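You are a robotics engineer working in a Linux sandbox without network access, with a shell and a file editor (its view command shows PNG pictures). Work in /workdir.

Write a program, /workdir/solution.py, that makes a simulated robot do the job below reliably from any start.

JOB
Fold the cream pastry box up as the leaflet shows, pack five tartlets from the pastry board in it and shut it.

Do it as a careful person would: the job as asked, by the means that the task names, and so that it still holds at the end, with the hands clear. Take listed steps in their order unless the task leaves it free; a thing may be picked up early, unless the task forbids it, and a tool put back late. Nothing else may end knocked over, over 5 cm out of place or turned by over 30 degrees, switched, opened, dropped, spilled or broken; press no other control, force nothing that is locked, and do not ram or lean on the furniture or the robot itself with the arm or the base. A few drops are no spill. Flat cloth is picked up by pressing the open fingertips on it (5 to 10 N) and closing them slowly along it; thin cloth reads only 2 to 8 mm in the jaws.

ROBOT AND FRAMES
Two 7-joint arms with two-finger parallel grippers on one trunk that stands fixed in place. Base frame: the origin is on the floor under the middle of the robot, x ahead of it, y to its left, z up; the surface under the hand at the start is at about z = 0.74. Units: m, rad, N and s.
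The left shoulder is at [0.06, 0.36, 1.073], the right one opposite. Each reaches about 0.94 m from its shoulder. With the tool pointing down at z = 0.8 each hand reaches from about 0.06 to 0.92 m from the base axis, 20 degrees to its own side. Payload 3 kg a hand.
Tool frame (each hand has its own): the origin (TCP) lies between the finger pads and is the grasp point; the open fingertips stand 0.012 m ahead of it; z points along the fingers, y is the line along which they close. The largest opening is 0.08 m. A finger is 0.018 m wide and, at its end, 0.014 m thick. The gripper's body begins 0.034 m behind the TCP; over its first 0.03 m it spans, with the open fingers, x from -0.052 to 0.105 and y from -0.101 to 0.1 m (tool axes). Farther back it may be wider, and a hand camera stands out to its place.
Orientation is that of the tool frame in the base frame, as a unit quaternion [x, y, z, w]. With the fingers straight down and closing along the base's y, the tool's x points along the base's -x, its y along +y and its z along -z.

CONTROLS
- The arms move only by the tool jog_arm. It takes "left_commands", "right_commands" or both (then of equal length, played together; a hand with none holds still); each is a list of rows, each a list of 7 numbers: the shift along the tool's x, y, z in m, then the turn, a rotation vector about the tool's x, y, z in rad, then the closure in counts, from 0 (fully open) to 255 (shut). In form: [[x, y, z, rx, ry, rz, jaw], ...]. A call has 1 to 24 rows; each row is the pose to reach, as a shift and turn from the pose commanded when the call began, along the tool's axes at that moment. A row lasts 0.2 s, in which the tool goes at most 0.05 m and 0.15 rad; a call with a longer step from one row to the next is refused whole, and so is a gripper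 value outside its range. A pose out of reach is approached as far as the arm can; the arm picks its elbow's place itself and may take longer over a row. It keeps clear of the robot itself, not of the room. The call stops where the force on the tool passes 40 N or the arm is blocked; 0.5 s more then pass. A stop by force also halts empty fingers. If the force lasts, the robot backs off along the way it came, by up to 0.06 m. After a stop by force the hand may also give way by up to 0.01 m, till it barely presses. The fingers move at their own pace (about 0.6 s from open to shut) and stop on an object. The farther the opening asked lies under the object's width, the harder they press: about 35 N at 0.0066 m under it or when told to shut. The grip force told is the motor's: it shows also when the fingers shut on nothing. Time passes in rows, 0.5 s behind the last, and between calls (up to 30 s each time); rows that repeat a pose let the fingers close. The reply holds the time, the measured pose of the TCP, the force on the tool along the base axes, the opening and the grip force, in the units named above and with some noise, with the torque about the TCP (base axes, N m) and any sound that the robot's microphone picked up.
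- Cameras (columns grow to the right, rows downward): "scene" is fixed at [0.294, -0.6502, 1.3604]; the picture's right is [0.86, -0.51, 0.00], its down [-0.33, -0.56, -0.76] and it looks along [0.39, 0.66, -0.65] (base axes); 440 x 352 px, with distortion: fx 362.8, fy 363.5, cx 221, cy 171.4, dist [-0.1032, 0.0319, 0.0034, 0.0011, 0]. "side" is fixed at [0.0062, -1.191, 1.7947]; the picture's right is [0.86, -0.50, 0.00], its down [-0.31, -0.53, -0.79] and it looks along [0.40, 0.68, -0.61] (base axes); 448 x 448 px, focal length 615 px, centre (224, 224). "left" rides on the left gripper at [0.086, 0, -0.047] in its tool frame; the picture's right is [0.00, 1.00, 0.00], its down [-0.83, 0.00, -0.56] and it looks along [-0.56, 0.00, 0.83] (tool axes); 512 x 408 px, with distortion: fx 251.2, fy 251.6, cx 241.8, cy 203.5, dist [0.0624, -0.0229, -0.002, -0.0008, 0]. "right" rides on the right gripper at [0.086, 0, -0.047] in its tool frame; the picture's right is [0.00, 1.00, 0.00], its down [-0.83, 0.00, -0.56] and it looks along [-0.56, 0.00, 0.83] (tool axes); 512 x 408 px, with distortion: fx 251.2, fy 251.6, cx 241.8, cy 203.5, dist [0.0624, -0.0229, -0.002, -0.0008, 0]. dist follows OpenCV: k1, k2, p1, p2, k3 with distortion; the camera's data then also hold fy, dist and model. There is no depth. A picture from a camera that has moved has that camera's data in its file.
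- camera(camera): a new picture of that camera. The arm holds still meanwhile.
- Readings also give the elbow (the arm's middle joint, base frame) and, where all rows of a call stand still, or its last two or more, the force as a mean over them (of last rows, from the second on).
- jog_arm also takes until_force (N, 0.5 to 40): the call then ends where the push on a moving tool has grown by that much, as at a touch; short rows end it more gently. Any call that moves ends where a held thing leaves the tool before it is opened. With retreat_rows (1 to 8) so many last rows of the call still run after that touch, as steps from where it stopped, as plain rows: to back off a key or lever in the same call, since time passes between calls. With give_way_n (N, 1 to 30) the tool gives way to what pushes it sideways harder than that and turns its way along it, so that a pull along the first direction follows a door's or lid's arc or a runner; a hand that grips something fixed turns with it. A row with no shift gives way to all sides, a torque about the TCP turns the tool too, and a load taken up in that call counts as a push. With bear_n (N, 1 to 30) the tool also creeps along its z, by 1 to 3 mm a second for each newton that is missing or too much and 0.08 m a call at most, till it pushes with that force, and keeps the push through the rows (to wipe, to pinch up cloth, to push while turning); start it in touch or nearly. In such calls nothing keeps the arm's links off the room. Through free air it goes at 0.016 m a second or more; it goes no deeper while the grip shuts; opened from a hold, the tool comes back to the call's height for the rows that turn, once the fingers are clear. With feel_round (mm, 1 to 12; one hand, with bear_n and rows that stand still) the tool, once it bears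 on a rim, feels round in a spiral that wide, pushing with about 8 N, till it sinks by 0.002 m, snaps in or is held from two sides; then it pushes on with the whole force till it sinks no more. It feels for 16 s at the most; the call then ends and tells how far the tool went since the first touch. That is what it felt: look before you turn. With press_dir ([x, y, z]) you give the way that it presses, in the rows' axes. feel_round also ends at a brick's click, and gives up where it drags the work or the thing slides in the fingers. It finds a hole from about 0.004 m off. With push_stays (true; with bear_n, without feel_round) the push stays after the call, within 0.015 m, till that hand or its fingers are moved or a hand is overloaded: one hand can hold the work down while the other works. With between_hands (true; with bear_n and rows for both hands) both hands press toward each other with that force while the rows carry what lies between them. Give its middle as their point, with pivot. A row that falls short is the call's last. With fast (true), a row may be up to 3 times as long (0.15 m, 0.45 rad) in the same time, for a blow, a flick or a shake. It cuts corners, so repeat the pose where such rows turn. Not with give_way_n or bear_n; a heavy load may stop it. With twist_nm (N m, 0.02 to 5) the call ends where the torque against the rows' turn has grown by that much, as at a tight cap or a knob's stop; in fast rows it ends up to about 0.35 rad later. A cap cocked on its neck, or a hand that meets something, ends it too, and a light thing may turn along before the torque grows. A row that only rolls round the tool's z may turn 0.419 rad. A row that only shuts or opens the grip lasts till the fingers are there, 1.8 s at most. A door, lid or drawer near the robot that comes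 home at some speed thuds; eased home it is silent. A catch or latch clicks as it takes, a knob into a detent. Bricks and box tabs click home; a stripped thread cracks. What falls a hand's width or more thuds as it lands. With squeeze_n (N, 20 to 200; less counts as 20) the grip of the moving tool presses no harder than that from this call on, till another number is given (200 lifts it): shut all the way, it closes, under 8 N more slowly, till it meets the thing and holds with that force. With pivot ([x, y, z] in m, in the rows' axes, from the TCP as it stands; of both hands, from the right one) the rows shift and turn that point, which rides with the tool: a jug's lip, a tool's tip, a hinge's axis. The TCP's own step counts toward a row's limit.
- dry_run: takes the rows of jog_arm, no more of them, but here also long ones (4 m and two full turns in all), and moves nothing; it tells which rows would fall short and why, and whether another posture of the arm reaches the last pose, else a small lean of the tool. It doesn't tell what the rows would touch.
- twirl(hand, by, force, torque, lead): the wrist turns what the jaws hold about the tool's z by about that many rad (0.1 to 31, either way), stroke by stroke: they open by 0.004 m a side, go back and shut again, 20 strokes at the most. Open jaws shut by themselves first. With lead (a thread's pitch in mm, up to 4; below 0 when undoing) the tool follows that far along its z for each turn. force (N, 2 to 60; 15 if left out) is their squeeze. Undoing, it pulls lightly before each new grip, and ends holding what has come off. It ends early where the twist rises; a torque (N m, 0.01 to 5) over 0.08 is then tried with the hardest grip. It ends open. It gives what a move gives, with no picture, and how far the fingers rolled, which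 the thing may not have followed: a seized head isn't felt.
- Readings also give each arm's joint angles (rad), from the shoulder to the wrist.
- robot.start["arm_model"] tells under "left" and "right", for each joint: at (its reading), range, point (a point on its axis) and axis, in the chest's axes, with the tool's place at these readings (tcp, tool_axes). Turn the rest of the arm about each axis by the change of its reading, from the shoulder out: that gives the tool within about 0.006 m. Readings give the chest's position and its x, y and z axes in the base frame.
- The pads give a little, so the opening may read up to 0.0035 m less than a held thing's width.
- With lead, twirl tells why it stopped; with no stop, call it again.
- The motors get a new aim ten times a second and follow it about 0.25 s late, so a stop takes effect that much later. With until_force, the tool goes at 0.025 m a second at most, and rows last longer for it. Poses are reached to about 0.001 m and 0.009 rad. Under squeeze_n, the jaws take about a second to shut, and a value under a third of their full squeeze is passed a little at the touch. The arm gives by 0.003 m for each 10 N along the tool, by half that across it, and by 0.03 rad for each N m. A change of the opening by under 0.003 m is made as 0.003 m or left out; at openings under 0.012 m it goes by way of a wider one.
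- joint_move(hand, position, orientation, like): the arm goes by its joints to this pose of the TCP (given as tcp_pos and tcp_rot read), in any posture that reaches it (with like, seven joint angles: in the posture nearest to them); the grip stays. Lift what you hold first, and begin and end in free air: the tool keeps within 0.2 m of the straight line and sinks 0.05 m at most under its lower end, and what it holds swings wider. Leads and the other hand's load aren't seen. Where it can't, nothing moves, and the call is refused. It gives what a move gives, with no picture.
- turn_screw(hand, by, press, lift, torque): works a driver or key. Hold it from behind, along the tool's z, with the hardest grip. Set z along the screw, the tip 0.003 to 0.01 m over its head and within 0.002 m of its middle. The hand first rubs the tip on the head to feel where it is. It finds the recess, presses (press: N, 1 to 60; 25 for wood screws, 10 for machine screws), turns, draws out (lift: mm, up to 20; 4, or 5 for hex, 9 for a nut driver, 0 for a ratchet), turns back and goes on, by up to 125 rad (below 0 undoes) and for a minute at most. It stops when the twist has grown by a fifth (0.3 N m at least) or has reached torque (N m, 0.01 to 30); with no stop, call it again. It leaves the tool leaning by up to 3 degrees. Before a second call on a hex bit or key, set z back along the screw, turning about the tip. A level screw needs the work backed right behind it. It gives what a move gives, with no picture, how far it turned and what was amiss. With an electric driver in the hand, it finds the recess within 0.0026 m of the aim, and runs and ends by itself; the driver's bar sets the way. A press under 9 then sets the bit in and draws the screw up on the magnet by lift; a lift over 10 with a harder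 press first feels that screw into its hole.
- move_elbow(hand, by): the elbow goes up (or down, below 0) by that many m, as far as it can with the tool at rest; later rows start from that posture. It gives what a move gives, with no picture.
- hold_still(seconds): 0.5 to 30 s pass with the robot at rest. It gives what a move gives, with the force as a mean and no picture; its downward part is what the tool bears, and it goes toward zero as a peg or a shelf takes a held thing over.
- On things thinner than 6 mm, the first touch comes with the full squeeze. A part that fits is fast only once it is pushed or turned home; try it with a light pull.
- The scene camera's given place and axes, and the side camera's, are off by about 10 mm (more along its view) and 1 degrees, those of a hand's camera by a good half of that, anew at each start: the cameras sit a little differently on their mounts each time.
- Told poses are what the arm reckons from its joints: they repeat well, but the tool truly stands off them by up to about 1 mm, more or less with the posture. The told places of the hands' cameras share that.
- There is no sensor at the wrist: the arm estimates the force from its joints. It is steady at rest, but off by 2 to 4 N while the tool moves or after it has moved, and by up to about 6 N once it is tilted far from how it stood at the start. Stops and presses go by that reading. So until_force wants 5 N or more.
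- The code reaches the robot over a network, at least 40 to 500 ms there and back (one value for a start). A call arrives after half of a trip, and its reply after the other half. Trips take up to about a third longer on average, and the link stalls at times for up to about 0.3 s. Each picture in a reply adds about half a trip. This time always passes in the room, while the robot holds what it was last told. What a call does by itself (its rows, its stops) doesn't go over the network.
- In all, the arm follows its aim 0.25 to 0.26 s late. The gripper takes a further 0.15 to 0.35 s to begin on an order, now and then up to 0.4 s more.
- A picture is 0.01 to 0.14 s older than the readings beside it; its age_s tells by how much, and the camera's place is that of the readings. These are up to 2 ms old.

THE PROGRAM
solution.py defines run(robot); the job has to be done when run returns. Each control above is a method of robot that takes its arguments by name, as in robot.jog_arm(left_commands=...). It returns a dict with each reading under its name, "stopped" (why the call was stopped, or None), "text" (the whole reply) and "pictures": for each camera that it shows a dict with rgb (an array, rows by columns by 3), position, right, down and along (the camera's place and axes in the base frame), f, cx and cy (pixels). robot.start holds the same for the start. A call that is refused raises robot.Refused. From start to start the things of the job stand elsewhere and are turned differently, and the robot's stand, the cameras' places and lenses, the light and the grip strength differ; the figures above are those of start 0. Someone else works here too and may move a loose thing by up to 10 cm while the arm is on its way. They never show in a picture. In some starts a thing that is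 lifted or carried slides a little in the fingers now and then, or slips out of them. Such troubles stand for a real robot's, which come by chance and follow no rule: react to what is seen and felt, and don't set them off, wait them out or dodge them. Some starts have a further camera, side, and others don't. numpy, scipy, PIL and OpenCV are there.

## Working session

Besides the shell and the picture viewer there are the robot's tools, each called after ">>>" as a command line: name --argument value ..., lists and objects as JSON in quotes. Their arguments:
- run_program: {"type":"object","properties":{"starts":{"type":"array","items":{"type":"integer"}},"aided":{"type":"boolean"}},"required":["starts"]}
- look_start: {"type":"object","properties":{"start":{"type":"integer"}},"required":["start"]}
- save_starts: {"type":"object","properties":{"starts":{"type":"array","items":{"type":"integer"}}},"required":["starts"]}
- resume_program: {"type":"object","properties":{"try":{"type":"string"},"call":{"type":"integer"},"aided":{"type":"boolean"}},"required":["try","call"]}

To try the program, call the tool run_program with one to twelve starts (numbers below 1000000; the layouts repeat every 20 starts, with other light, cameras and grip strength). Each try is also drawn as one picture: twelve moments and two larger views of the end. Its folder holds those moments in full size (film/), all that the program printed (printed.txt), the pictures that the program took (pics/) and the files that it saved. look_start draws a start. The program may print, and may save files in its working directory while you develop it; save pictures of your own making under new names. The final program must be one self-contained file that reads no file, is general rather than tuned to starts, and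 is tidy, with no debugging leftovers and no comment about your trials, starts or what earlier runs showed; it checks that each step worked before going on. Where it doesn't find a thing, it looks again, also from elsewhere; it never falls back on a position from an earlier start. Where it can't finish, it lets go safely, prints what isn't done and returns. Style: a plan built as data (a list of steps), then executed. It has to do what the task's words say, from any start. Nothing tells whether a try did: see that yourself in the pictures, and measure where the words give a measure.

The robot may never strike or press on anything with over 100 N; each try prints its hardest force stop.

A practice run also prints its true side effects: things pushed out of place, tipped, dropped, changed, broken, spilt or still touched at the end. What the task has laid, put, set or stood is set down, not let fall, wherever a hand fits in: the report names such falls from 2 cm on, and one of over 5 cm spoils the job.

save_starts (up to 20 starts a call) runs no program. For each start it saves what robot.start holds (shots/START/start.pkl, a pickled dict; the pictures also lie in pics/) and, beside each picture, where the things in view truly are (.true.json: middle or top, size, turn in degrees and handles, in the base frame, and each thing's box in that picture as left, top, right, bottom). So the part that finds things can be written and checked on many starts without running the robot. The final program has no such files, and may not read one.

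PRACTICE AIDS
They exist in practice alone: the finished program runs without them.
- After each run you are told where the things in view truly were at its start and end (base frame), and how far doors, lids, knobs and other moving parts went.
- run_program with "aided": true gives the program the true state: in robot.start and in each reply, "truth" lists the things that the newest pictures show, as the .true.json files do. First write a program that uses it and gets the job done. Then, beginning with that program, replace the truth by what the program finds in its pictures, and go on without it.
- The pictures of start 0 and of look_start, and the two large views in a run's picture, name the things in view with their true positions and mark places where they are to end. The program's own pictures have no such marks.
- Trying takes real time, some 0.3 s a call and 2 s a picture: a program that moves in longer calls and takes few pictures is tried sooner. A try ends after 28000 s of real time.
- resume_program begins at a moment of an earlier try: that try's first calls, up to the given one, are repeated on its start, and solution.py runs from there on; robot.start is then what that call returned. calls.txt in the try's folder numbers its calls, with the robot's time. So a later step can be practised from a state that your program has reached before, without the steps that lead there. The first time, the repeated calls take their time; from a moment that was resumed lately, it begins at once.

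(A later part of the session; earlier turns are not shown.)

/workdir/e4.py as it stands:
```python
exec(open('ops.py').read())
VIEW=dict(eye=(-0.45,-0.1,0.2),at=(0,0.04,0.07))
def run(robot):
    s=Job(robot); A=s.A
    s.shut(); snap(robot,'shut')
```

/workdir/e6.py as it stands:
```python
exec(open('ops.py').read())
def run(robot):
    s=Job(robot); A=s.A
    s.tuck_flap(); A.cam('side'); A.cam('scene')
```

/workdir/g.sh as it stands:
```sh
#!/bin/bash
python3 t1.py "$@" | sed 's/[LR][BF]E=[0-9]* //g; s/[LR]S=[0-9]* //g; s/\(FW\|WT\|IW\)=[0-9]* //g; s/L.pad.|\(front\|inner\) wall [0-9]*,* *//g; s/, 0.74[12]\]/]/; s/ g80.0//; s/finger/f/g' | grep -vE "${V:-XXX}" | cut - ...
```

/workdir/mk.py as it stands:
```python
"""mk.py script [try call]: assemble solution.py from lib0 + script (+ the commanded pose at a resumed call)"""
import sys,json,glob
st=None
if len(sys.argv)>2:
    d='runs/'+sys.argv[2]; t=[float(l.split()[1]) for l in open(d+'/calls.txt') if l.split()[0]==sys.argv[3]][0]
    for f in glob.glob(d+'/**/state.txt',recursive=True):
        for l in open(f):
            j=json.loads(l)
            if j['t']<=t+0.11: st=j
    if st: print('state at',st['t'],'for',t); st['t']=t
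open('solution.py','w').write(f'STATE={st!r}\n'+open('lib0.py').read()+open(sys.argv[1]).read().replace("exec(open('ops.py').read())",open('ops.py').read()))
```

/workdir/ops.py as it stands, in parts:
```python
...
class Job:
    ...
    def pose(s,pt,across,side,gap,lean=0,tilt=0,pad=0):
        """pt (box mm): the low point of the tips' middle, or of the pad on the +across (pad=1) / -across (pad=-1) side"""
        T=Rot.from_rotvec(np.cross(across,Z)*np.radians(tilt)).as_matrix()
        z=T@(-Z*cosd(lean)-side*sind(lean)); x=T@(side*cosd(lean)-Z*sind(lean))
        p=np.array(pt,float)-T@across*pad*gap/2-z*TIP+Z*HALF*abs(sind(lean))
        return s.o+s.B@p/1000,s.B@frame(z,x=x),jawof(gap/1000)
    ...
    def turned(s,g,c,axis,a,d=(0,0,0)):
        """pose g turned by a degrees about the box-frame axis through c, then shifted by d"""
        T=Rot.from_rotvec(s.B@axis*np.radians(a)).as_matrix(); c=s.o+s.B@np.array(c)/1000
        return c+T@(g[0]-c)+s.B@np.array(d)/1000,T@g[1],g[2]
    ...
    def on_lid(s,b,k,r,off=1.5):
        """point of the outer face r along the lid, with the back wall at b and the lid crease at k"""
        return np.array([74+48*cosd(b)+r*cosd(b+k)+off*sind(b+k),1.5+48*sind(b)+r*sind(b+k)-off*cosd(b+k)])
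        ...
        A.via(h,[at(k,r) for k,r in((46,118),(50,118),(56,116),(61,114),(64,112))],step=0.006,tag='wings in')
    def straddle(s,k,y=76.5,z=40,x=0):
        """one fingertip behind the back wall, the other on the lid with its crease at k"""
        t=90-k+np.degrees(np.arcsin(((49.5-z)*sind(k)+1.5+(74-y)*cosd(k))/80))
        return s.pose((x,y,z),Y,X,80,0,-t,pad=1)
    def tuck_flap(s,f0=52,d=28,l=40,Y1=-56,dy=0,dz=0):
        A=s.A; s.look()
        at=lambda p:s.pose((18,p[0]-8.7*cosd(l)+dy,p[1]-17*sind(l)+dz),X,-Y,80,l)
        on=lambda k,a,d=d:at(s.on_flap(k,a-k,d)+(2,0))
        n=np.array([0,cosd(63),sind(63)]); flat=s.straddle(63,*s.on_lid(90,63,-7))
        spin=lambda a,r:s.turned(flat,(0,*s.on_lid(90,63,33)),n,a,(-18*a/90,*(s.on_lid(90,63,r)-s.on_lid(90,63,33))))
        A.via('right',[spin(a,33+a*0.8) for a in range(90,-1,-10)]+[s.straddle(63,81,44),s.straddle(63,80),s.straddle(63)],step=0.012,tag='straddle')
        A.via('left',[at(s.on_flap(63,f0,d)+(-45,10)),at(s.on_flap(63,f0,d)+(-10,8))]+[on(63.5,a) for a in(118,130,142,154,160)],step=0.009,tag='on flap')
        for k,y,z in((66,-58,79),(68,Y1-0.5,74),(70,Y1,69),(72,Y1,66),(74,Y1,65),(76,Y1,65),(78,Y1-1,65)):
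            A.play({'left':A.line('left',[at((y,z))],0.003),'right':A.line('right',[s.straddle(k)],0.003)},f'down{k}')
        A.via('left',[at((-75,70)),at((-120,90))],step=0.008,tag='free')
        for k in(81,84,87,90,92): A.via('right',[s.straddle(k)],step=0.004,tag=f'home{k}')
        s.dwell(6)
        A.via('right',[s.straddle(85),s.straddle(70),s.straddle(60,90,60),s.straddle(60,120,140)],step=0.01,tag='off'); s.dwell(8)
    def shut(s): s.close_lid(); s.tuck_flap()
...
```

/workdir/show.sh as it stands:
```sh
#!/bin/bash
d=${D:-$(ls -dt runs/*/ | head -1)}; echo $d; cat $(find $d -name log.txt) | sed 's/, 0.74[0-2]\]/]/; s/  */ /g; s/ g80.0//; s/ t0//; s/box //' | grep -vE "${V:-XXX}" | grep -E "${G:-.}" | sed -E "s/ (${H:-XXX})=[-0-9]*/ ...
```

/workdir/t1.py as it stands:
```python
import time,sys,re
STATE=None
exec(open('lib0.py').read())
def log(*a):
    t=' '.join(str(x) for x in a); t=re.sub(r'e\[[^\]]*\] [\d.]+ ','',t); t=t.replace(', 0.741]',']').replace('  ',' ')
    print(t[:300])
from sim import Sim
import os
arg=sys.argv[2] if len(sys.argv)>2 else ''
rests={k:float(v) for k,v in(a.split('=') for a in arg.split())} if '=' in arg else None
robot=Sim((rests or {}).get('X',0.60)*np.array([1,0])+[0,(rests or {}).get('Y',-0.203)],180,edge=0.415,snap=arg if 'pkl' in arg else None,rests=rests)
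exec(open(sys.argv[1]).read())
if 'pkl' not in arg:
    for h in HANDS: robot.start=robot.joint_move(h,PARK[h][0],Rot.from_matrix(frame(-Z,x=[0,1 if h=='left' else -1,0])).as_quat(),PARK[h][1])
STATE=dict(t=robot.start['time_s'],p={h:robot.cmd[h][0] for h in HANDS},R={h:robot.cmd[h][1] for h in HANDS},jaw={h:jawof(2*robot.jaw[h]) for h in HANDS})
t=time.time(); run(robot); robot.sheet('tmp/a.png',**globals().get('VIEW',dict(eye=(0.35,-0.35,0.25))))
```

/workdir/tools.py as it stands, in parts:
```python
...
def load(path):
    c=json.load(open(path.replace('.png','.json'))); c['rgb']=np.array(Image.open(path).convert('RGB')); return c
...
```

```bash
cd /workdir && python3 - <<'E'
s=open('ops.py').read()
s=s.replace("flat=s.straddle(63,*s.on_lid(90,63,-7))","flat=s.straddle(63,*s.on_lid(90,63,-14))")
s=s.replace("spin=lambda a,r:s.turned(flat,(0,*s.on_lid(90,63,33)),n,a,(-18*a/90,*(s.on_lid(90,63,r)-s.on_lid(90,63,33))))","spin=lambda a,r:s.turned(flat,(0,*s.on_lid(90,63,26)),n,a,(-18*a/90,*(s.on_lid(90,63,r)-s.on_lid(90,63,26))))")
s=s.replace("[spin(a,33+a*0.8) for a in range(90,-1,-10)]+[s.straddle(63,81,44),s.straddle(63,80),s.straddle(63)]","[spin(a,26+a*0.9) for a in range(90,-1,-10)]+[s.straddle(63,88,38),s.straddle(63)]")
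s=s.replace("def straddle(s,k,y=76.5,z=40,x=0)","def straddle(s,k,y=78,z=38,x=0)")
s=s.replace("[s.straddle(85),s.straddle(70),s.straddle(60,90,60),s.straddle(60,120,140)]","[s.straddle(85),s.straddle(70),s.straddle(60,90,60),s.pose((0,130,150),Y,X,80,0,-20,pad=1)]")
open('ops.py','w').write(s)
E
LOAD=0.1 ./g.sh e4.py tmp/wings.pkl | tail -19; python3 mk.py e6.py 050_start0 221
```

```text
[230.0] wings in r: F[-0.  0.9 2.8] | box [0.589, -0.095] -179.4 t0 BW=83 LLW=92 lid=71 LF=45 RLW=92 {R.pada|lid 1, R.padb|lid 1, R.fa|lid 1, R.fb|lid 1}
[234.7] straddle r: F[-0.1 -1.4 1.7] | box [0.587, -0.095] -179.7 t0 BW=90 LLW=92 lid=62 LF=45 RLW=92 {R.fa|lid 3, R.fb|lid 14, R.pada|lid 2}
[238.2] on flap l: F[-0.1 2.4 0.5] | box [0.587, -0.095] -179.6 t0 BW=87 LLW=92 lid=66 LF=94 RLW=92 {R.fa|lid 1, R.pada|lid 3, L.fb|lid flap 2, L.fa|lid flap 0, L.pada|lid flap 1, L.padb|lid flap 2}
[239.3] down66 l: F[-0.1 2.5 0.1] r: F[ 0.1 -3.  2.4] g79.7 | box [0.587, -0.095] -179.6 t0 BW=88 LLW=92 lid=68 LF=99 RLW=92 {R.fa|lid 2, R.pada|lid 5, L.pada|lid flap 1, L.padb|lid flap 2}
[240.2] down68 l: F[-0.1 2.5 0.1] r: F[ 0.1 -2.8 2.5] g79.8 | box [0.587, -0.094] -179.6 t0 BW=88 LLW=92 lid=69 LF=105 RLW=92 {R.fa|lid 1, R.pada|lid 4, L.pada|lid flap 1, L.padb|lid flap 2}
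[241.1] down70 l: F[-0.1 2.4 0.2] r: F[ 0.1 -2.5 2.3] g79.8 | box [0.587, -0.094] -179.6 t0 BW=88 LLW=92 lid=71 LF=108 RLW=92 {R.fa|lid 1, R.pada|lid 4, L.pada|lid flap 1, L.padb|lid flap 2}
[242.0] down72 l: F[-0.1 2.5 -0.5] r: F[ 0.1 -2.6 3.6] g79.8 | box [0.587, -0.094] -179.6 t0 BW=89 LLW=92 lid=72 LF=110 RLW=92 {R.fa|lid 1, R.pada|lid 4, L.pada|lid flap 1, L.padb|lid flap 2}
[242.7] down74 l: F[-0.1 2.5 -2. ] r: F[ 0.2 -2.7 6.4] g80.0 | box [0.587, -0.094] -179.6 t0 BW=90 LLW=92 lid=72 LF=111 RLW=92 {R.fa|lid 2, R.pada|lid 5, L.pada|lid flap 1, L.padb|lid flap 2}
[243.4] down76 l: F[-0.  2.6 -3. ] r: F[ 0.2 -3.3 8.2] g80.0 | box [0.587, -0.094] -179.6 t0 BW=90 LLW=92 lid=73 LF=113 RLW=92 {R.fa|lid 4, R.pada|lid 6, L.padb|lid flap 3, L.pada|lid flap 1}
[244.1] down78 l: F[-0.  2.9 -3.5] r: F[ 0.2 -3.9 9.1] g79.9 | box [0.587, -0.094] -179.6 t0 BW=90 LLW=92 lid=74 LF=112 RLW=92 {R.fa|lid 4, R.pada|lid 7, L.pada|lid flap 1, L.padb|lid flap 3}
[246.6] free l: F[ 0. -0. -0.] | box [0.587, -0.094] -179.5 t0 BW=90 LLW=92 lid=77 LF=96 RLW=92 {R.fa|lid 3, R.pada|lid 6, L.pada|lid flap 1, L.padb|lid flap 2}
[247.3] home81 r: F[ 0.1 -2.3 3.4] g79.8 | box [0.587, -0.094] -179.5 t0 BW=90 LLW=92 lid=80 LF=96 RLW=92 {R.pada|lid 5}
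[248.0] home84 r: F[ 0.1 -2.4 3.3] g79.7 | box [0.587, -0.094] -179.5 t0 BW=90 LLW=92 lid=83 LF=95 RLW=92 {R.pada|lid 4}
[248.7] home87 r: F[ 0.1 -2.4 3.3] g79.7 | box [0.587, -0.094] -179.5 t0 BW=90 LLW=92 lid=86 LF=93 RLW=92 {R.pada|lid 4}
[249.4] home90 r: F[ 0.1 -2.4 3.3] g79.6 | box [0.587, -0.093] -179.5 t0 BW=90 LLW=92 lid=89 LF=91 RLW=92 {R.pada|lid 4}
[250.1] home92 r: F[ 0.1 -2.5 3.5] g79.6 | box [0.587, -0.093] -179.5 t0 BW=90 LLW=92 lid=91 LF=89 RLW=92 {R.pada|lid 4}
[250.7] still L [0.0, 0.0, -0.0] R [0.1, -2.2, 3.3] box [0.587, -0.093] -179.5 t0 BW=90 LLW=92 lid=91 LF=89 RLW=92 WT=86
[254.2] off r: F[ 0. -0. 0.] | box [0.587, -0.086] -179.3 t0 BW=51 LLW=92 lid=52 LF=63 RLW=92 {R.pada|lid 2, R.fa|lid 1, R.fa|lid flap 0}
[254.8] still L [0.0, 0.0, -0.0] R [0.0, -0.0, 0.0] box [0.587, -0.086] -179.3 t0 BW=51 LLW=92 lid=52 LF=63 RLW=92 WT=85
state at 512.8 for 512.8
```

```bash
cd /workdir && sed -i 's/Y1=-56,dy/Y1=-58.5,dy/; s/((66,-58,79),(68,Y1-0.5,74)/((66,Y1-1,79),(68,Y1-0.5,74)/' ops.py && python3 mk.py e6.py 050_start0 221
```

```text
state at 512.8 for 512.8
```

>>> resume_program --try "050_start0" --call 221 --aided true

```text
start 0: the program ran to its end; ended at 554 s after 20 calls; force stops 0; side effects: none; picture: runs/053_start0/film.png
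truly, at the start (base frame, m): cream pastry box middle [0.665, -0.058, 0.741], turned 169.0 degrees; tartlet middle [0.637, 0.191, 0.761], turned -83.0 degrees; cream pastry box inside top [0.665, -0.059, 0.743], turned 169.0 degrees; tartlet middle [0.717, 0.164, 0.761], turned -58.0 degrees; tartlet middle [0.557, 0.217, 0.761], turned -108.0 degrees; tartlet middle [0.702, 0.253, 0.761], turned -8.0 degrees; tartlet middle [0.622, 0.28, 0.761], turned -33.0 degrees; cream pastry box back wall middle [0.646, -0.154, 0.741], turned to -0.0 degrees (shut 90.0, open 0.0); cream pastry box right back ear middle [0.528, -0.131, 0.741], turned to 0.0 degrees (shut 90.0, open 0.0); cream pastry box right lid wing middle [0.52, -0.228, 0.741], turned to 0.0 degrees (shut 90.0, open 0.0); cream pastry box lid middle [0.629, -0.246, 0.741], turned to 0.0 degrees (shut 90.0, open 0.0); cream pastry box right side middle [0.546, -0.035, 0.741], turned to 0.0 degrees (shut 90.0, open 0.0); cream pastry box lid flap middle [0.612, -0.333, 0.741], turned to 0.0 degrees (shut 90.0, open 0.0); cream pastry box left back ear middle [0.765, -0.176, 0.741], turned to 0.0 degrees (shut 90.0, open 0.0); cream pastry box left lid wing middle [0.736, -0.269, 0.741], turned to 0.0 degrees (shut 90.0, open 0.0); cream pastry box left side middle [0.783, -0.081, 0.741], turned to 0.0 degrees (shut 90.0, open 0.0)
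truly, at the end (base frame, m): cream pastry box middle [0.592, -0.077, 0.741], turned -179.0 degrees; tartlet middle [0.722, 0.164, 0.761], turned -55.0 degrees; cream pastry box wall top middle [0.591, -0.006, 0.79], turned to 87.0 degrees (shut 90.0, open 0.0); cream pastry box lid flap middle [0.591, -0.015, 0.779], turned to 89.7 degrees (shut 90.0, open 0.0); cream pastry box front wall middle [0.591, -0.003, 0.766], turned to 89.4 degrees (shut 90.0, open 0.0); cream pastry box right front ear middle [0.523, -0.007, 0.766], turned to 89.6 degrees (shut 90.0, open 0.0); cream pastry box lid middle [0.592, -0.085, 0.794], turned to 89.1 degrees (shut 90.0, open 0.0); cream pastry box right lid wing middle [0.5, -0.082, 0.776], turned to 89.8 degrees (shut 90.0, open 0.0); cream pastry box back wall middle [0.593, -0.153, 0.766], turned to 87.0 degrees (shut 90.0, open 0.0); cream pastry box right side middle [0.495, -0.078, 0.766], turned to 89.7 degrees (shut 90.0, open 0.0); cream pastry box right back ear middle [0.523, -0.149, 0.766], turned to 89.4 degrees (shut 90.0, open 0.0); cream pastry box left back ear middle [0.662, -0.148, 0.766], turned to 89.4 degrees (shut 90.0, open 0.0); cream pastry box left lid wing middle [0.684, -0.08, 0.776], turned to 89.7 degrees (shut 90.0, open 0.0); cream pastry box left side middle [0.688, -0.076, 0.766], turned to 89.9 degrees (shut 90.0, open 0.0); pastry board middle [0.65, 0.229, 0.746], turned -108.0 degrees; leaflet middle [0.965, -0.175, 0.873], turned -100.0 degrees
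truly, parts that move: cream pastry box back wall turns from 90 (shut) to 0 (open) degrees: -0 at the start, -0 to 90.6 on the way, 87 at the end; cream pastry box right back ear turns from 90 (shut) to 0 (open) degrees: 0 at the start, 0 to 90.7 on the way, 89.4 at the end; cream pastry box right lid wing turns from 90 (shut) to 0 (open) degrees: 0 at the start, 0 to 89.8 on the way, 89.8 at the end; cream pastry box lid turns from 90 (shut) to 0 (open) degrees: 0 at the start, 0 to 93.2 on the way, 89.1 at the end; cream pastry box right side turns from 90 (shut) to 0 (open) degrees: 0 at the start, 0 to 89.7 on the way, 89.7 at the end; cream pastry box lid flap turns from 90 (shut) to 0 (open) degrees: 0 at the start, 0 to 137.5 on the way, 89.7 at the end; cream pastry box left back ear turns from 90 (shut) to 0 (open) degrees: 0 at the start, 0 to 90.7 on the way, 89.4 at the end; cream pastry box left lid wing turns from 90 (shut) to 0 (open) degrees: 0 at the start, 0 to 89.7 on the way, 89.7 at the end
```

```bash
cd /workdir && H="[LR]S|[LR][BF]E|FW|IW|WT|[LR]LW" W=220 ./show.sh
```

```text
runs/053_start0/
[517.4] straddle r: F[-2.7 2.3 1. ] | [0.591, -0.081] 180.0 BW=90 lid=56 LF=52
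[521.0] on flap l: F[-2.5 5.5 -0.7] | [0.592, -0.08] -180.0 BW=90 lid=55 LF=114
[522.2] down66 l: F[-1.7 2.7 -2. ] r: F[-0.6 0.4 4. ] g80.0 | [0.592, -0.08] -180.0 BW=90 lid=58 LF=115
[523.3] down68 l: F[-2.1 3.6 -0.3] r: F[-1. 1.9 2.7] g80.0 | [0.592, -0.08] -180.0 BW=90 lid=60 LF=119
[524.3] down70 l: F[-1.7 4.8 0.6] r: F[-0.8 -0.2 4.9] g80.0 | [0.592, -0.08] -180.0 BW=90 lid=62 LF=121
[525.3] down72 l: F[-1.6 2.3 -2.6] r: F[-1.6 -0.3 7.6] g80.0 | [0.592, -0.079] -180.0 BW=90 lid=64 LF=124
[526.2] down74 l: F[-1.2 2.5 -4.5] r: F[-1.2 -1.8 10. ] g80.0 | [0.592, -0.079] -180.0 BW=90 lid=64 LF=124
[527.0] down76 l: F[ 0.3 3.1 -6.9] r: F[-2.4 -2.3 15.5] g80.0 | [0.593, -0.078] -179.0 BW=91 lid=65 LF=126
[527.9] down78 l: F[-2.2 3.2 -1.7] r: F[-1.6 -1.1 6.6] g79.8 | [0.592, -0.078] -179.0 BW=89 lid=73 LF=138
[530.6] free l: F[0. 0.3 1.5] | [0.592, -0.078] -179.0 BW=89 lid=75 LF=96
[531.4] home81 r: F[-0.8 1.1 2.9] | [0.592, -0.077] -179.0 BW=90 lid=78 LF=96
[532.3] home84 r: F[-1.4 0.1 2. ] g79.8 | [0.592, -0.077] -179.0 BW=89 lid=84 LF=94
[533.1] home87 r: F[-1. -0.2 2.9] | [0.592, -0.077] -179.0 BW=90 lid=86 LF=93
[533.9] home90 r: F[-0.7 1. 2.7] g79.8 | [0.592, -0.077] -179.0 BW=89 lid=91 LF=89
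[534.8] home92 r: F[-2. 0.8 2.2] | [0.592, -0.077] -179.0 BW=89 lid=93 LF=87
[541.4] still L [-1.56, -2.1, -0.38] R [-1.38, 1.15, 1.41] [0.592, -0.077] -179.0 BW=89 lid=93 LF=87
[545.0] off r: F[ 0. 1.7 -0.6] | [0.592, -0.077] -179.0 BW=87 lid=89 LF=90
[553.6] still L [0.44, 0.07, 0.95] R [-0.05, 2.28, -0.35] [0.592, -0.077] -179.0 BW=87 lid=89 LF=90
```

```bash
cd /workdir
cp ops.py tmp/ops_053.py; python3 - <<'E'
import json,glob,numpy as np,pickle
for n in range(20):
    T={};board=None
    for f in glob.glob(f'shots/{n}/pics/*.true.json'):
        for t in json.load(open(f))['things']:
            if t['name']=='tartlet': T[tuple(t['centre'][:2])]=1
            if t['name']=='pastry board': board=t
            elif 'pastry box' not in t['name'] and t['name'] not in('tartlet','leaflet'): print('   other',t['name'],t['centre'])
    r=pickle.load(open(f'shots/{n}/start.pkl','rb'))
    out=''
    if board:
        a=np.radians(board['yaw']); R=np.array([[np.cos(a),np.sin(a)],[-np.sin(a),np.cos(a)]])
        out=sorted(tuple(np.round(R@(np.array(t)-board['centre'][:2])*1000).astype(int).tolist()) for t in T)
    print(n,len(T),list(r['pictures']),board and (board['centre'],board['yaw'],board['size']),out)
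E
grep -n "tartlet\|grip" runs/050_start0/log.txt | cut -c1-200
```

```text
0 5 ['scene', 'right', 'left', 'side'] None 
1 5 ['scene', 'right', 'left', 'side'] ([0.642, 0.241, 0.746], -113.0, [0.16, 0.25, 0.012]) [(-40, -41), (-40, 43), (39, -84), (40, 1), (40, 84)]
2 5 ['scene', 'right', 'left', 'side'] ([0.69, 0.264, 0.746], 157.0, [0.16, 0.25, 0.012]) [(-40, -42), (-40, 42), (40, -84), (40, 0), (41, 84)]
3 5 ['scene', 'right', 'left', 'side'] ([0.64, 0.102, 0.746], -85.0, [0.16, 0.25, 0.012]) [(-41, -42), (-39, 43), (40, -84), (40, 0), (40, 84)]
4 5 ['scene', 'right', 'left', 'side'] ([0.644, 0.122, 0.746], -52.0, [0.16, 0.25, 0.012]) [(-40, -41), (-40, 43), (40, -84), (40, 1), (40, 84)]
5 5 ['scene', 'right', 'left', 'side'] None 
6 5 ['scene', 'right', 'left', 'side'] None 
7 5 ['scene', 'right', 'left', 'side'] ([0.582, 0.14, 0.746], -124.0, [0.16, 0.25, 0.012]) [(-40, -41), (-39, 42), (40, -84), (40, -1), (41, 84)]
8 5 ['scene', 'right', 'left', 'side'] ([0.662, 0.274, 0.746], 109.0, [0.16, 0.25, 0.012]) [(-41, -41), (-40, 42), (40, -84), (40, 0), (41, 84)]
9 5 ['scene', 'right', 'left', 'side'] ([0.72, 0.187, 0.746], 64.0, [0.16, 0.25, 0.012]) [(-40, 42), (-39, -43), (40, 0), (40, 84), (41, -84)]
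10 5 ['scene', 'right', 'left', 'side'] ([0.736, 0.21, 0.746], 176.0, [0.16, 0.25, 0.012]) [(-41, -41), (-40, 42), (39, -83), (39, 0), (40, 84)]
11 5 ['scene', 'right', 'left', 'side'] None 
12 5 ['scene', 'right', 'left', 'side'] None 
13 5 ['scene', 'right', 'left', 'side'] None 
14 5 ['scene', 'right', 'left', 'side'] None 
15 5 ['scene', 'right', 'left', 'side'] None 
16 5 ['scene', 'right', 'left', 'side'] ([0.644, 0.173, 0.746], -86.0, [0.16, 0.25, 0.012]) [(-40, -42), (-40, 42), (40, -84), (40, 0), (40, 84)]
17 5 ['scene', 'right', 'left', 'side'] None 
18 5 ['scene', 'right', 'left', 'side'] ([0.689, 0.235, 0.746], -18.0, [0.16, 0.25, 0.012]) [(-40, -42), (-40, 42), (40, -85), (40, -1), (40, 83)]
19 5 ['scene', 'right', 'left', 'side'] None 
3:[419.1] to tartlet l: e[-0.1 -0.1  0.2] 0.1 F[-0.8  0.2  0.2] g65.5  | box [0.59, -0.096, 0.741] -179.0 t0 FW=89 IW=92 LLW=90 lid=6 LF=52 RFE=90 RLW=90 WT=87
5:[422.2] grip l: e[-0.4  0.   0.5] 0.1 F[-0.4  1.   0.9] g43.8  | box [0.59, -0.096, 0.741] -179.0 t0 FW=89 IW=92 LLW=90 lid=6 LF=52 RFE=90 RLW=90 WT=87 stopped in row 5 (left hand): the held thing l
6:[423.2] grip+ l: e[-0.4  0.   0.5] 0.1 F[-0.9  1.3  0.2] g43.8  | box [0.59, -0.096, 0.741] -179.0 t0 FW=89 IW=92 LLW=90 lid=6 LF=52 RFE=90 RLW=90 WT=87
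7:grip force 3.7
11:[434.7] to tartlet l: e[-0.6 -0.2 -0.2] 0.3 F[-2.1  1.6  1.2] g65.5  | box [0.59, -0.096, 0.741] -179.0 t0 BW=6 IW=92 LBE=91 LFE=90 LLW=90 lid=6 LF=52 RBE=91 RLW=90 WT=87
13:[437.7] grip l: e[-0.3 -0.3 -0.5] 0.3 F[ 0.1  0.3 -0.1] g43.8  | box [0.59, -0.096, 0.741] -179.0 t0 BW=6 IW=92 LBE=91 LFE=90 LLW=90 lid=6 LF=52 RBE=91 RLW=90 WT=87 stopped in row 5 (left hand): th
14:[438.7] grip+ l: e[-0.3 -0.3 -0.5] 0.3 F[0.2 0.3 0.1] g43.8  | box [0.59, -0.096, 0.741] -179.0 t0 BW=6 IW=92 LBE=91 LFE=90 LLW=90 lid=6 LF=52 RBE=91 RLW=90 WT=87
15:grip force 2.5
19:[450.1] to tartlet l: e[-0.1  0.4  0.3] 0.3 F[-1.4  0.2  1.8] g65.8  | box [0.59, -0.096, 0.741] -179.0 t0 BW=6 IW=92 LFE=90 LLW=90 lid=6 LF=52 RFE=90 RLW=90 WT=87
21:[452.8] grip l: e[-0.2 -0.2  0.5] 0.2 F[0.9 0.6 2.1] g43.8  | box [0.59, -0.096, 0.741] -179.0 t0 BW=6 IW=92 LFE=90 LLW=90 lid=6 LF=52 RFE=90 RLW=90 WT=87 stopped in row 5 (left hand): the held thi
22:[453.8] grip+ l: e[-0.3 -0.2  0.4] 0.2 F[0.4 0.5 0.9] g43.5  | box [0.59, -0.096, 0.741] -179.0 t0 BW=6 IW=92 LFE=90 LLW=90 lid=6 LF=52 RFE=90 RLW=90 WT=87
23:grip force 3.1
27:[464.1] to tartlet l: e[ 0.3  0.3 -0.1] 0.2 F[0.1 1.3 1.6] g65.5  | box [0.59, -0.096, 0.741] -179.0 t0 FW=89 IW=92 LFE=90 LLW=90 LS=90 lid=6 LF=52 RFE=90 RLW=90 WT=87
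29:[467.1] grip l: e[0.2 0.2 0. ] 0.2 F[ 1.5  1.1 -1.3] g38.9  | box [0.59, -0.096, 0.741] -179.0 t0 FW=89 IW=92 LFE=90 LLW=90 LS=90 lid=6 LF=52 RFE=90 RLW=90 WT=87 stopped in row 5 (left hand): the h
30:[469.2] grip+ l: e[0.3 0.1 0.4] 0.2 F[ 1.8  0.9 -1. ] g39.7  | box [0.59, -0.096, 0.741] -179.0 t0 FW=89 IW=92 LFE=90 LLW=90 LS=90 lid=6 LF=52 RFE=90 RLW=90 WT=87
31:grip force 2.3
35:[479.7] to tartlet l: e[ 0.2 -0.5  0. ] 0.2 F[-1.1  1.  -1.1] g66.4  | box [0.59, -0.096, 0.741] -179.0 t0 BW=6 FW=89 LFE=90 LLW=90 lid=6 LF=52 RLW=90 WT=87
37:[482.8] grip l: e[-0.4 -0.9  0.4] 0.2 F[0.  0.2 0.7] g43.8  | box [0.59, -0.096, 0.741] -179.0 t0 BW=6 FW=89 LFE=90 LLW=90 lid=6 LF=52 RLW=90 WT=87 stopped in row 5 (left hand): the held thing left
38:[483.8] grip+ l: e[0.3 0.2 0.3] 0.2 F[ 1.2  0.7 -2.1] g43.5  | box [0.59, -0.096, 0.741] -179.0 t0 BW=6 FW=89 LFE=90 LLW=90 lid=6 LF=52 RLW=90 WT=87
39:grip force 3.4
```

```bash
cd /workdir
python3 - <<'E'
import cv2,numpy as np
ims=[]
for n in range(20):
    im=cv2.imread(f'shots/{n}/pics/000_right.png'); im=cv2.resize(im,(384,306),interpolation=cv2.INTER_AREA); cv2.putText(im,str(n),(4,18),0,0.6,(0,255,255),2); ims.append(im)
cv2.imwrite('tmp/b.png',np.vstack([np.hstack(ims[i:i+5]) for i in range(0,20,5)]))
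E
cat tools.py; cat shots/0/pics/000_right.json; python3 -c "
import pickle
r=pickle.load(open('/workdir/shots/3/start.pkl','rb')); print(r.keys()); print({k:(v if k!='rgb' else v.shape) for k,v in r['pictures']['right'].items()})"
```

```text
import json, numpy as np, cv2
from PIL import Image, ImageDraw
def load(path):
    c=json.load(open(path.replace('.png','.json'))); c['rgb']=np.array(Image.open(path).convert('RGB')); return c
def project(c,P):
    P=np.asarray(P,float)-np.array(c['position']); x=P@np.array(c['right']); y=P@np.array(c['down']); z=P@np.array(c['along'])
    x=x/z;y=y/z
    k1,k2,p1,p2,k3=c.get('dist',[0]*5); r=x*x+y*y; g=1+k1*r+k2*r*r+k3*r**3
    u=x*g+2*p1*x*y+p2*(r+2*x*x); v=y*g+p1*(r+2*y*y)+2*p2*x*y
    return np.stack([c['f']*u+c['cx'],c.get('fy',c['f'])*v+c['cy']],-1)
def rect(c,o,ex,ey,xr,yr,res):
    X,Y=np.meshgrid(np.arange(xr[0],xr[1],res),np.arange(yr[1],yr[0],-res))
    P=np.array(o)+X[...,None]*np.array(ex)+Y[...,None]*np.array(ey)
    uv=project(c,P).astype(np.float32)
    return cv2.remap(c['rgb'],uv[...,0],uv[...,1],cv2.INTER_CUBIC)
def grid(a,xr,yr,res,step=20):
    im=Image.fromarray(a); d=ImageDraw.Draw(im); k=1/res/1000
    for x in range(int(np.ceil(xr[0]*1000/step))*step,int(xr[1]*1000),step):
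        u=(x-xr[0]*1000)*k; d.line([(u,0),(u,im.height)],fill=(0,0,255) if x==0 else (120,160,255)); d.text((u+2,2),str(x),fill=(255,0,0))
    for y in range(int(np.ceil(yr[0]*1000/step))*step,int(yr[1]*1000),step):
        v=(yr[1]*1000-y)*k; d.line([(0,v),(im.width,v)],fill=(0,0,255) if y==0 else (120,160,255)); d.text((2,v+2),str(y),fill=(255,0,0))
    return np.array(im)
{"position": [0.5005, -0.1614, 1.0645], "right": [0.0009, 1.0, -0.0005], "down": [0.8278, -0.0005, 0.5611], "along": [0.5611, -0.0009, -0.8278], "f": 251.2, "cx": 241.8, "cy": 203.5, "fy": 251.6, "dist": [0.0624, -0.0229, -0.002, -0.0008, 0], "model": "radial", "age_s": 0.095}dict_keys(['stopped', 'text', 'time_s', 'left_tcp_pos', 'left_tcp_rot', 'left_ft_force', 'left_torque', 'left_finger_gap', 'left_gripper_force', 'left_joint angles', 'left_elbow', 'right_tcp_pos', 'right_tcp_rot', 'right_ft_force', 'right_torque', 'right_finger_gap', 'right_gripper_force', 'right_joint angles', 'right_elbow', 'chest position', 'chest axes', 'pictures', 'arm_model'])
{'position': array([ 0.5023, -0.2941,  1.0842]), 'right': array([1.0e-04, 1.0e+00, 1.1e-03]), 'down': array([ 8.263e-01, -7.000e-04,  5.632e-01]), 'along': array([ 0.5632,  0.0009, -0.8263]), 'f': 251.2, 'cx': 241.8, 'cy': 203.5, 'fy': 251.6, 'dist': array([ 0.0624, -0.0229, -0.002 , -0.0008,  0.    ]), 'model': 'radial', 'age_s': 0.047, 'rgb': (408, 512, 3)}
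```

View /workdir/tmp/b.png

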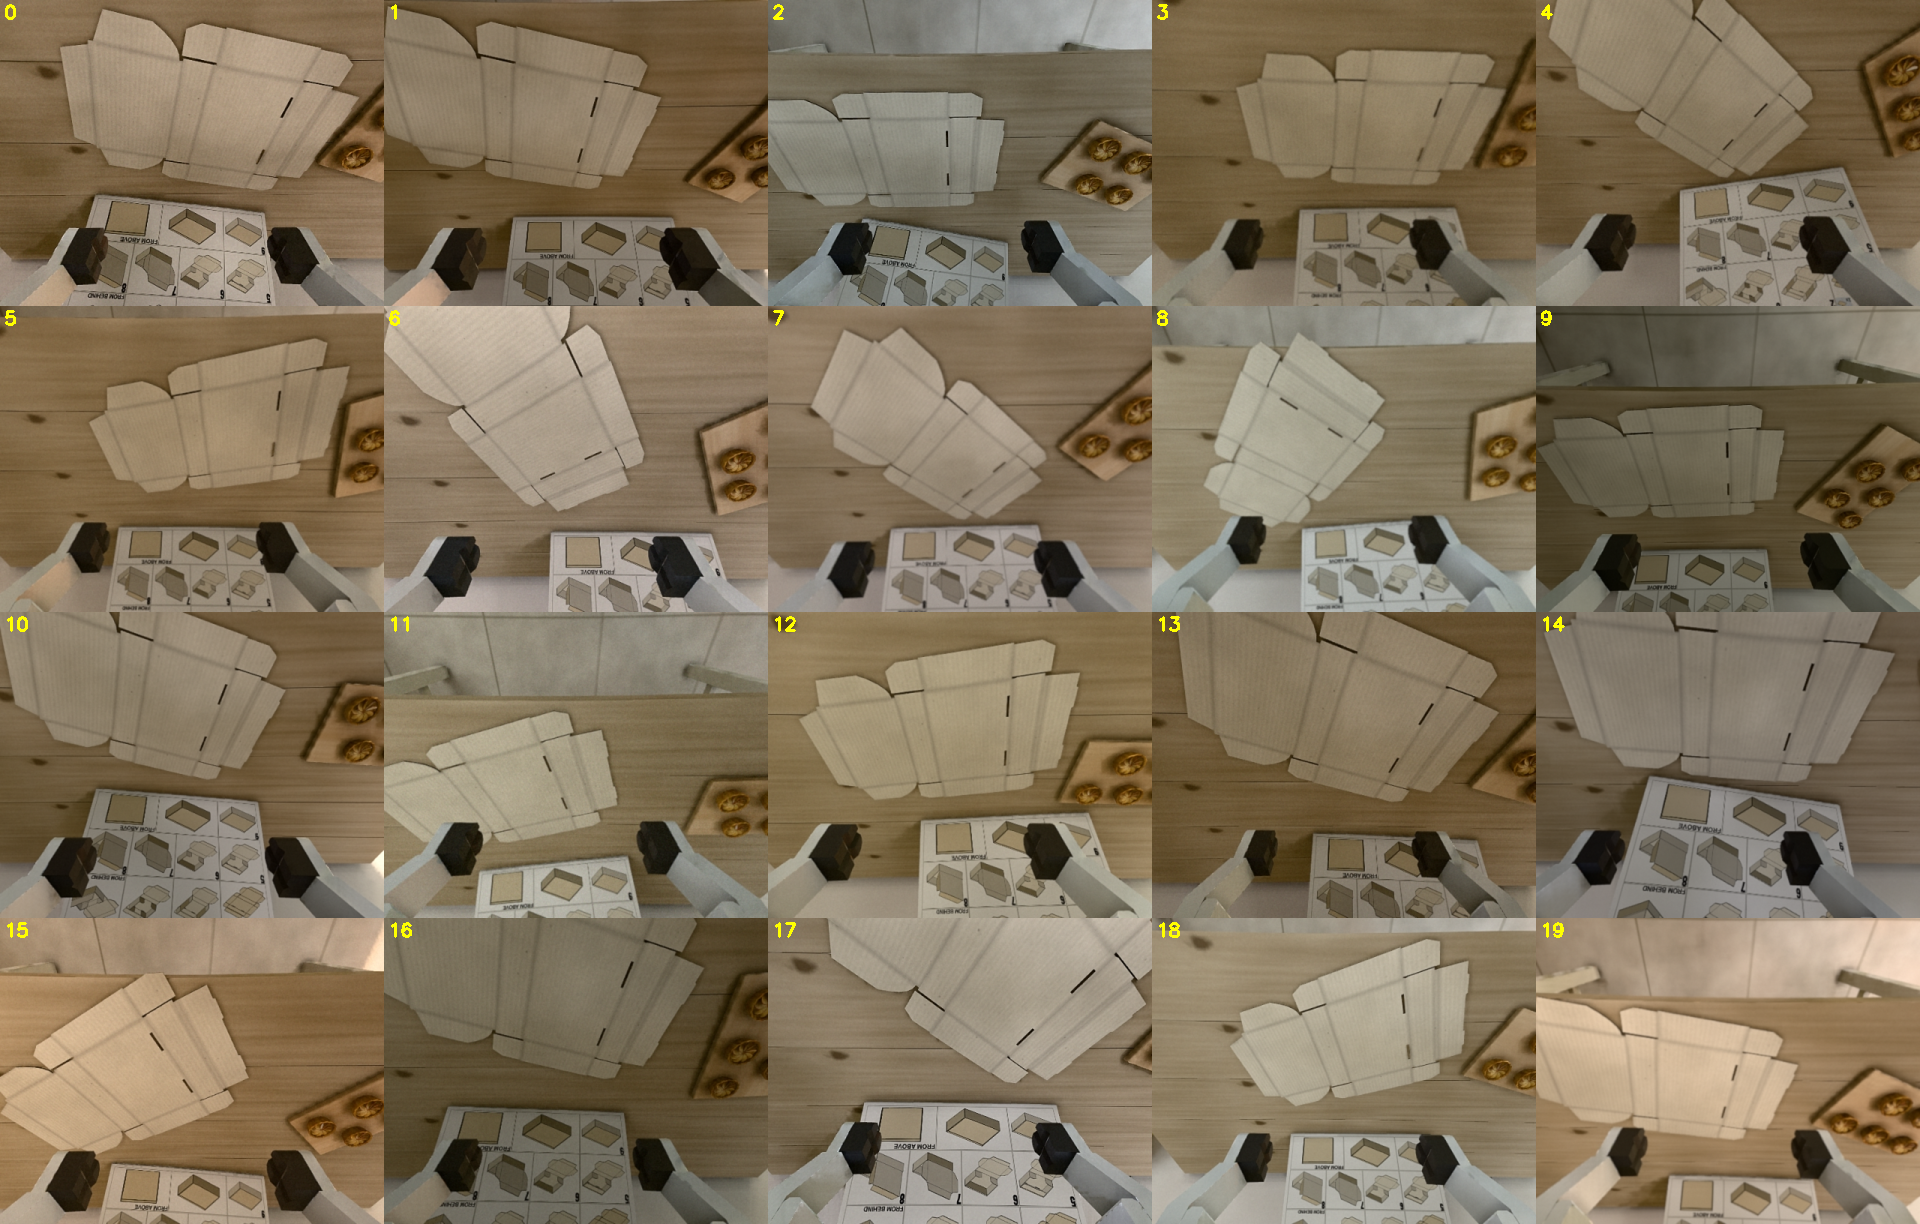

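```bash
cd /workdir && for d in runs/0*/; do n=$(ls $d/pics 2>/dev/null | grep -cE "(left|right).png"); [ $n -gt 0 ] && echo -n "$d:$n "; done; echo; ls runs/049_start0/pics runs/050_start0/pics runs/053_start0/film; python3 - <<'E'
import cv2,numpy as np,glob,pickle
f=sorted(glob.glob('runs/050_start0/pics/*left.png'))
ims=[cv2.imread(a) for a in f[:6]]
cv2.imwrite('tmp/b.png',np.vstack([np.hstack(ims[i:i+3]) for i in (0,3)]))
for n in range(20):
    r=pickle.load(open(f'shots/{n}/start.pkl','rb')); print(n,r['left_tcp_pos'],r['right_tcp_pos'],np.round(r['left_tcp_rot'],2),np.round(r['right_tcp_rot'],2),r['pictures']['left']['f'],r['chest position'])
E
```

```text
runs/002_start0/:10 runs/003_start0/:9 runs/004_start0/:8 runs/005_start0/:2 runs/006_start0/:2 runs/007_start0/:2 runs/008_start0/:2 runs/009_start0/:2 runs/012_start0/:2 runs/013_start0/:2 runs/014_start0/:2 runs/018_start0/:2 runs/049_start0/:10 runs/050_start0/:6 
runs/049_start0/pics:
000_left.json
000_left.png
000_right.json
000_right.png
000_scene.json
000_scene.png
000_side.json
000_side.png
001_side.json
001_side.png
003_left.json
003_left.png
005_left.json
005_left.png
012_left.json
012_left.png
022_left.json
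022_left.png
033_left.json
033_left.png
045_left.json
045_left.png
056_left.json
056_left.png
061_left.json
061_left.png

runs/050_start0/pics:
213_left.json
213_left.png
214_side.json
214_side.png
222_left.json
222_left.png
223_side.json
223_side.png
232_left.json
232_left.png
233_side.json
233_side.png
242_left.json
242_left.png
243_side.json
243_side.png
251_left.json
251_left.png
252_side.json
252_side.png
261_left.json
261_left.png

runs/053_start0/film:
00_510s.png
01_510s.png
02_541s.png
03_541s.png
04_541s.png
05_541s.png
06_554s.png
07_554s.png
08_554s.png
09_554s.png
10_554s.png
11_554s.png
0 [0.5545, 0.3725, 1.0766] [0.5866, -0.1609, 1.0176] [ 0.  1.  0. -0.] [0. 1. 0. 0.] 251.2 [0.0001, -0.0001, 1.0731]
1 [0.5914, 0.3492, 1.0133] [0.509, -0.1463, 1.0275] [0. 1. 0. 0.] [ 0.  1.  0. -0.] 251.2 [-0.0, -0.0, 1.0732]
2 [0.5733, 0.3449, 1.0133] [0.5067, -0.09, 1.0173] [0. 1. 0. 0.] [0. 1. 0. 0.] 251.2 [0.0001, 0.0, 1.0729]
3 [0.548, 0.2631, 1.0538] [0.5873, -0.2935, 1.0372] [0. 1. 0. 0.] [0. 1. 0. 0.] 251.2 [0.0001, 0.0001, 1.0728]
4 [0.5855, 0.2982, 1.0553] [0.6092, -0.27, 1.073] [0. 1. 0. 0.] [0. 1. 0. 0.] 251.2 [0.0002, -0.0001, 1.0729]
5 [0.4379, 0.3743, 1.0747] [0.6104, -0.1318, 1.048] [0. 1. 0. 0.] [0. 1. 0. 0.] 251.2 [-0.0, 0.0001, 1.0729]
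6 [0.5121, 0.2078, 1.0365] [0.6163, -0.2008, 1.0174] [0. 1. 0. 0.] [0. 1. 0. 0.] 251.2 [-0.0002, -0.0001, 1.073]
7 [0.5604, 0.2899, 1.043] [0.5273, -0.2195, 1.0471] [0. 1. 0. 0.] [-0.  1.  0.  0.] 251.2 [0.0, 0.0002, 1.0729]
8 [0.44, 0.2872, 1.0418] [0.5191, -0.1075, 1.0424] [ 0.  1.  0. -0.] [0. 1. 0. 0.] 251.2 [0.0001, 0.0, 1.073]
9 [0.552, 0.2417, 1.0788] [0.5124, -0.1276, 1.0239] [0. 1. 0. 0.] [0. 1. 0. 0.] 251.2 [0.0001, -0.0001, 1.0729]
10 [0.6027, 0.2448, 0.978] [0.6535, -0.1936, 1.0694] [0. 1. 0. 0.] [-0.  1.  0.  0.] 251.2 [0.0, -0.0, 1.0732]
11 [0.4713, 0.2691, 1.0408] [0.51, -0.2131, 0.981] [0. 1. 0. 0.] [0. 1. 0. 0.] 251.2 [0.0001, -0.0002, 1.073]
12 [0.5624, 0.1801, 1.0542] [0.6123, -0.2965, 1.0267] [0. 1. 0. 0.] [0. 1. 0. 0.] 251.2 [-0.0001, 0.0, 1.0728]
13 [0.5501, 0.3776, 1.0047] [0.5903, -0.1638, 0.9923] [0. 1. 0. 0.] [0. 1. 0. 0.] 251.2 [-0.0002, -0.0, 1.0728]
14 [0.4178, 0.3034, 1.0361] [0.6635, -0.1141, 1.0073] [0. 1. 0. 0.] [0. 1. 0. 0.] 251.2 [-0.0, 0.0001, 1.073]
15 [0.3193, 0.69, 0.9933] [0.5517, -0.0876, 0.987] [0. 1. 0. 0.] [0. 1. 0. 0.] 251.2 [0.0001, 0.0, 1.073]
16 [0.5576, 0.3427, 0.9731] [0.566, -0.1881, 1.0244] [0. 1. 0. 0.] [0. 1. 0. 0.] 251.2 [0.0001, 0.0001, 1.0728]
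17 [0.4688, 0.3444, 1.05] [0.6673, -0.1622, 0.9987] [-0.  1.  0.  0.] [0. 1. 0. 0.] 251.2 [-0.0001, 0.0, 1.073]
18 [0.5173, 0.3508, 1.0254] [0.5589, -0.1984, 1.0613] [0. 1. 0. 0.] [0. 1. 0. 0.] 251.2 [-0.0001, -0.0, 1.073]
19 [0.3457, 0.667, 0.9752] [0.5209, -0.148, 0.9751] [0. 1. 0. 0.] [0. 1. 0. 0.] 251.2 [-0.0, -0.0001, 1.0731]
```

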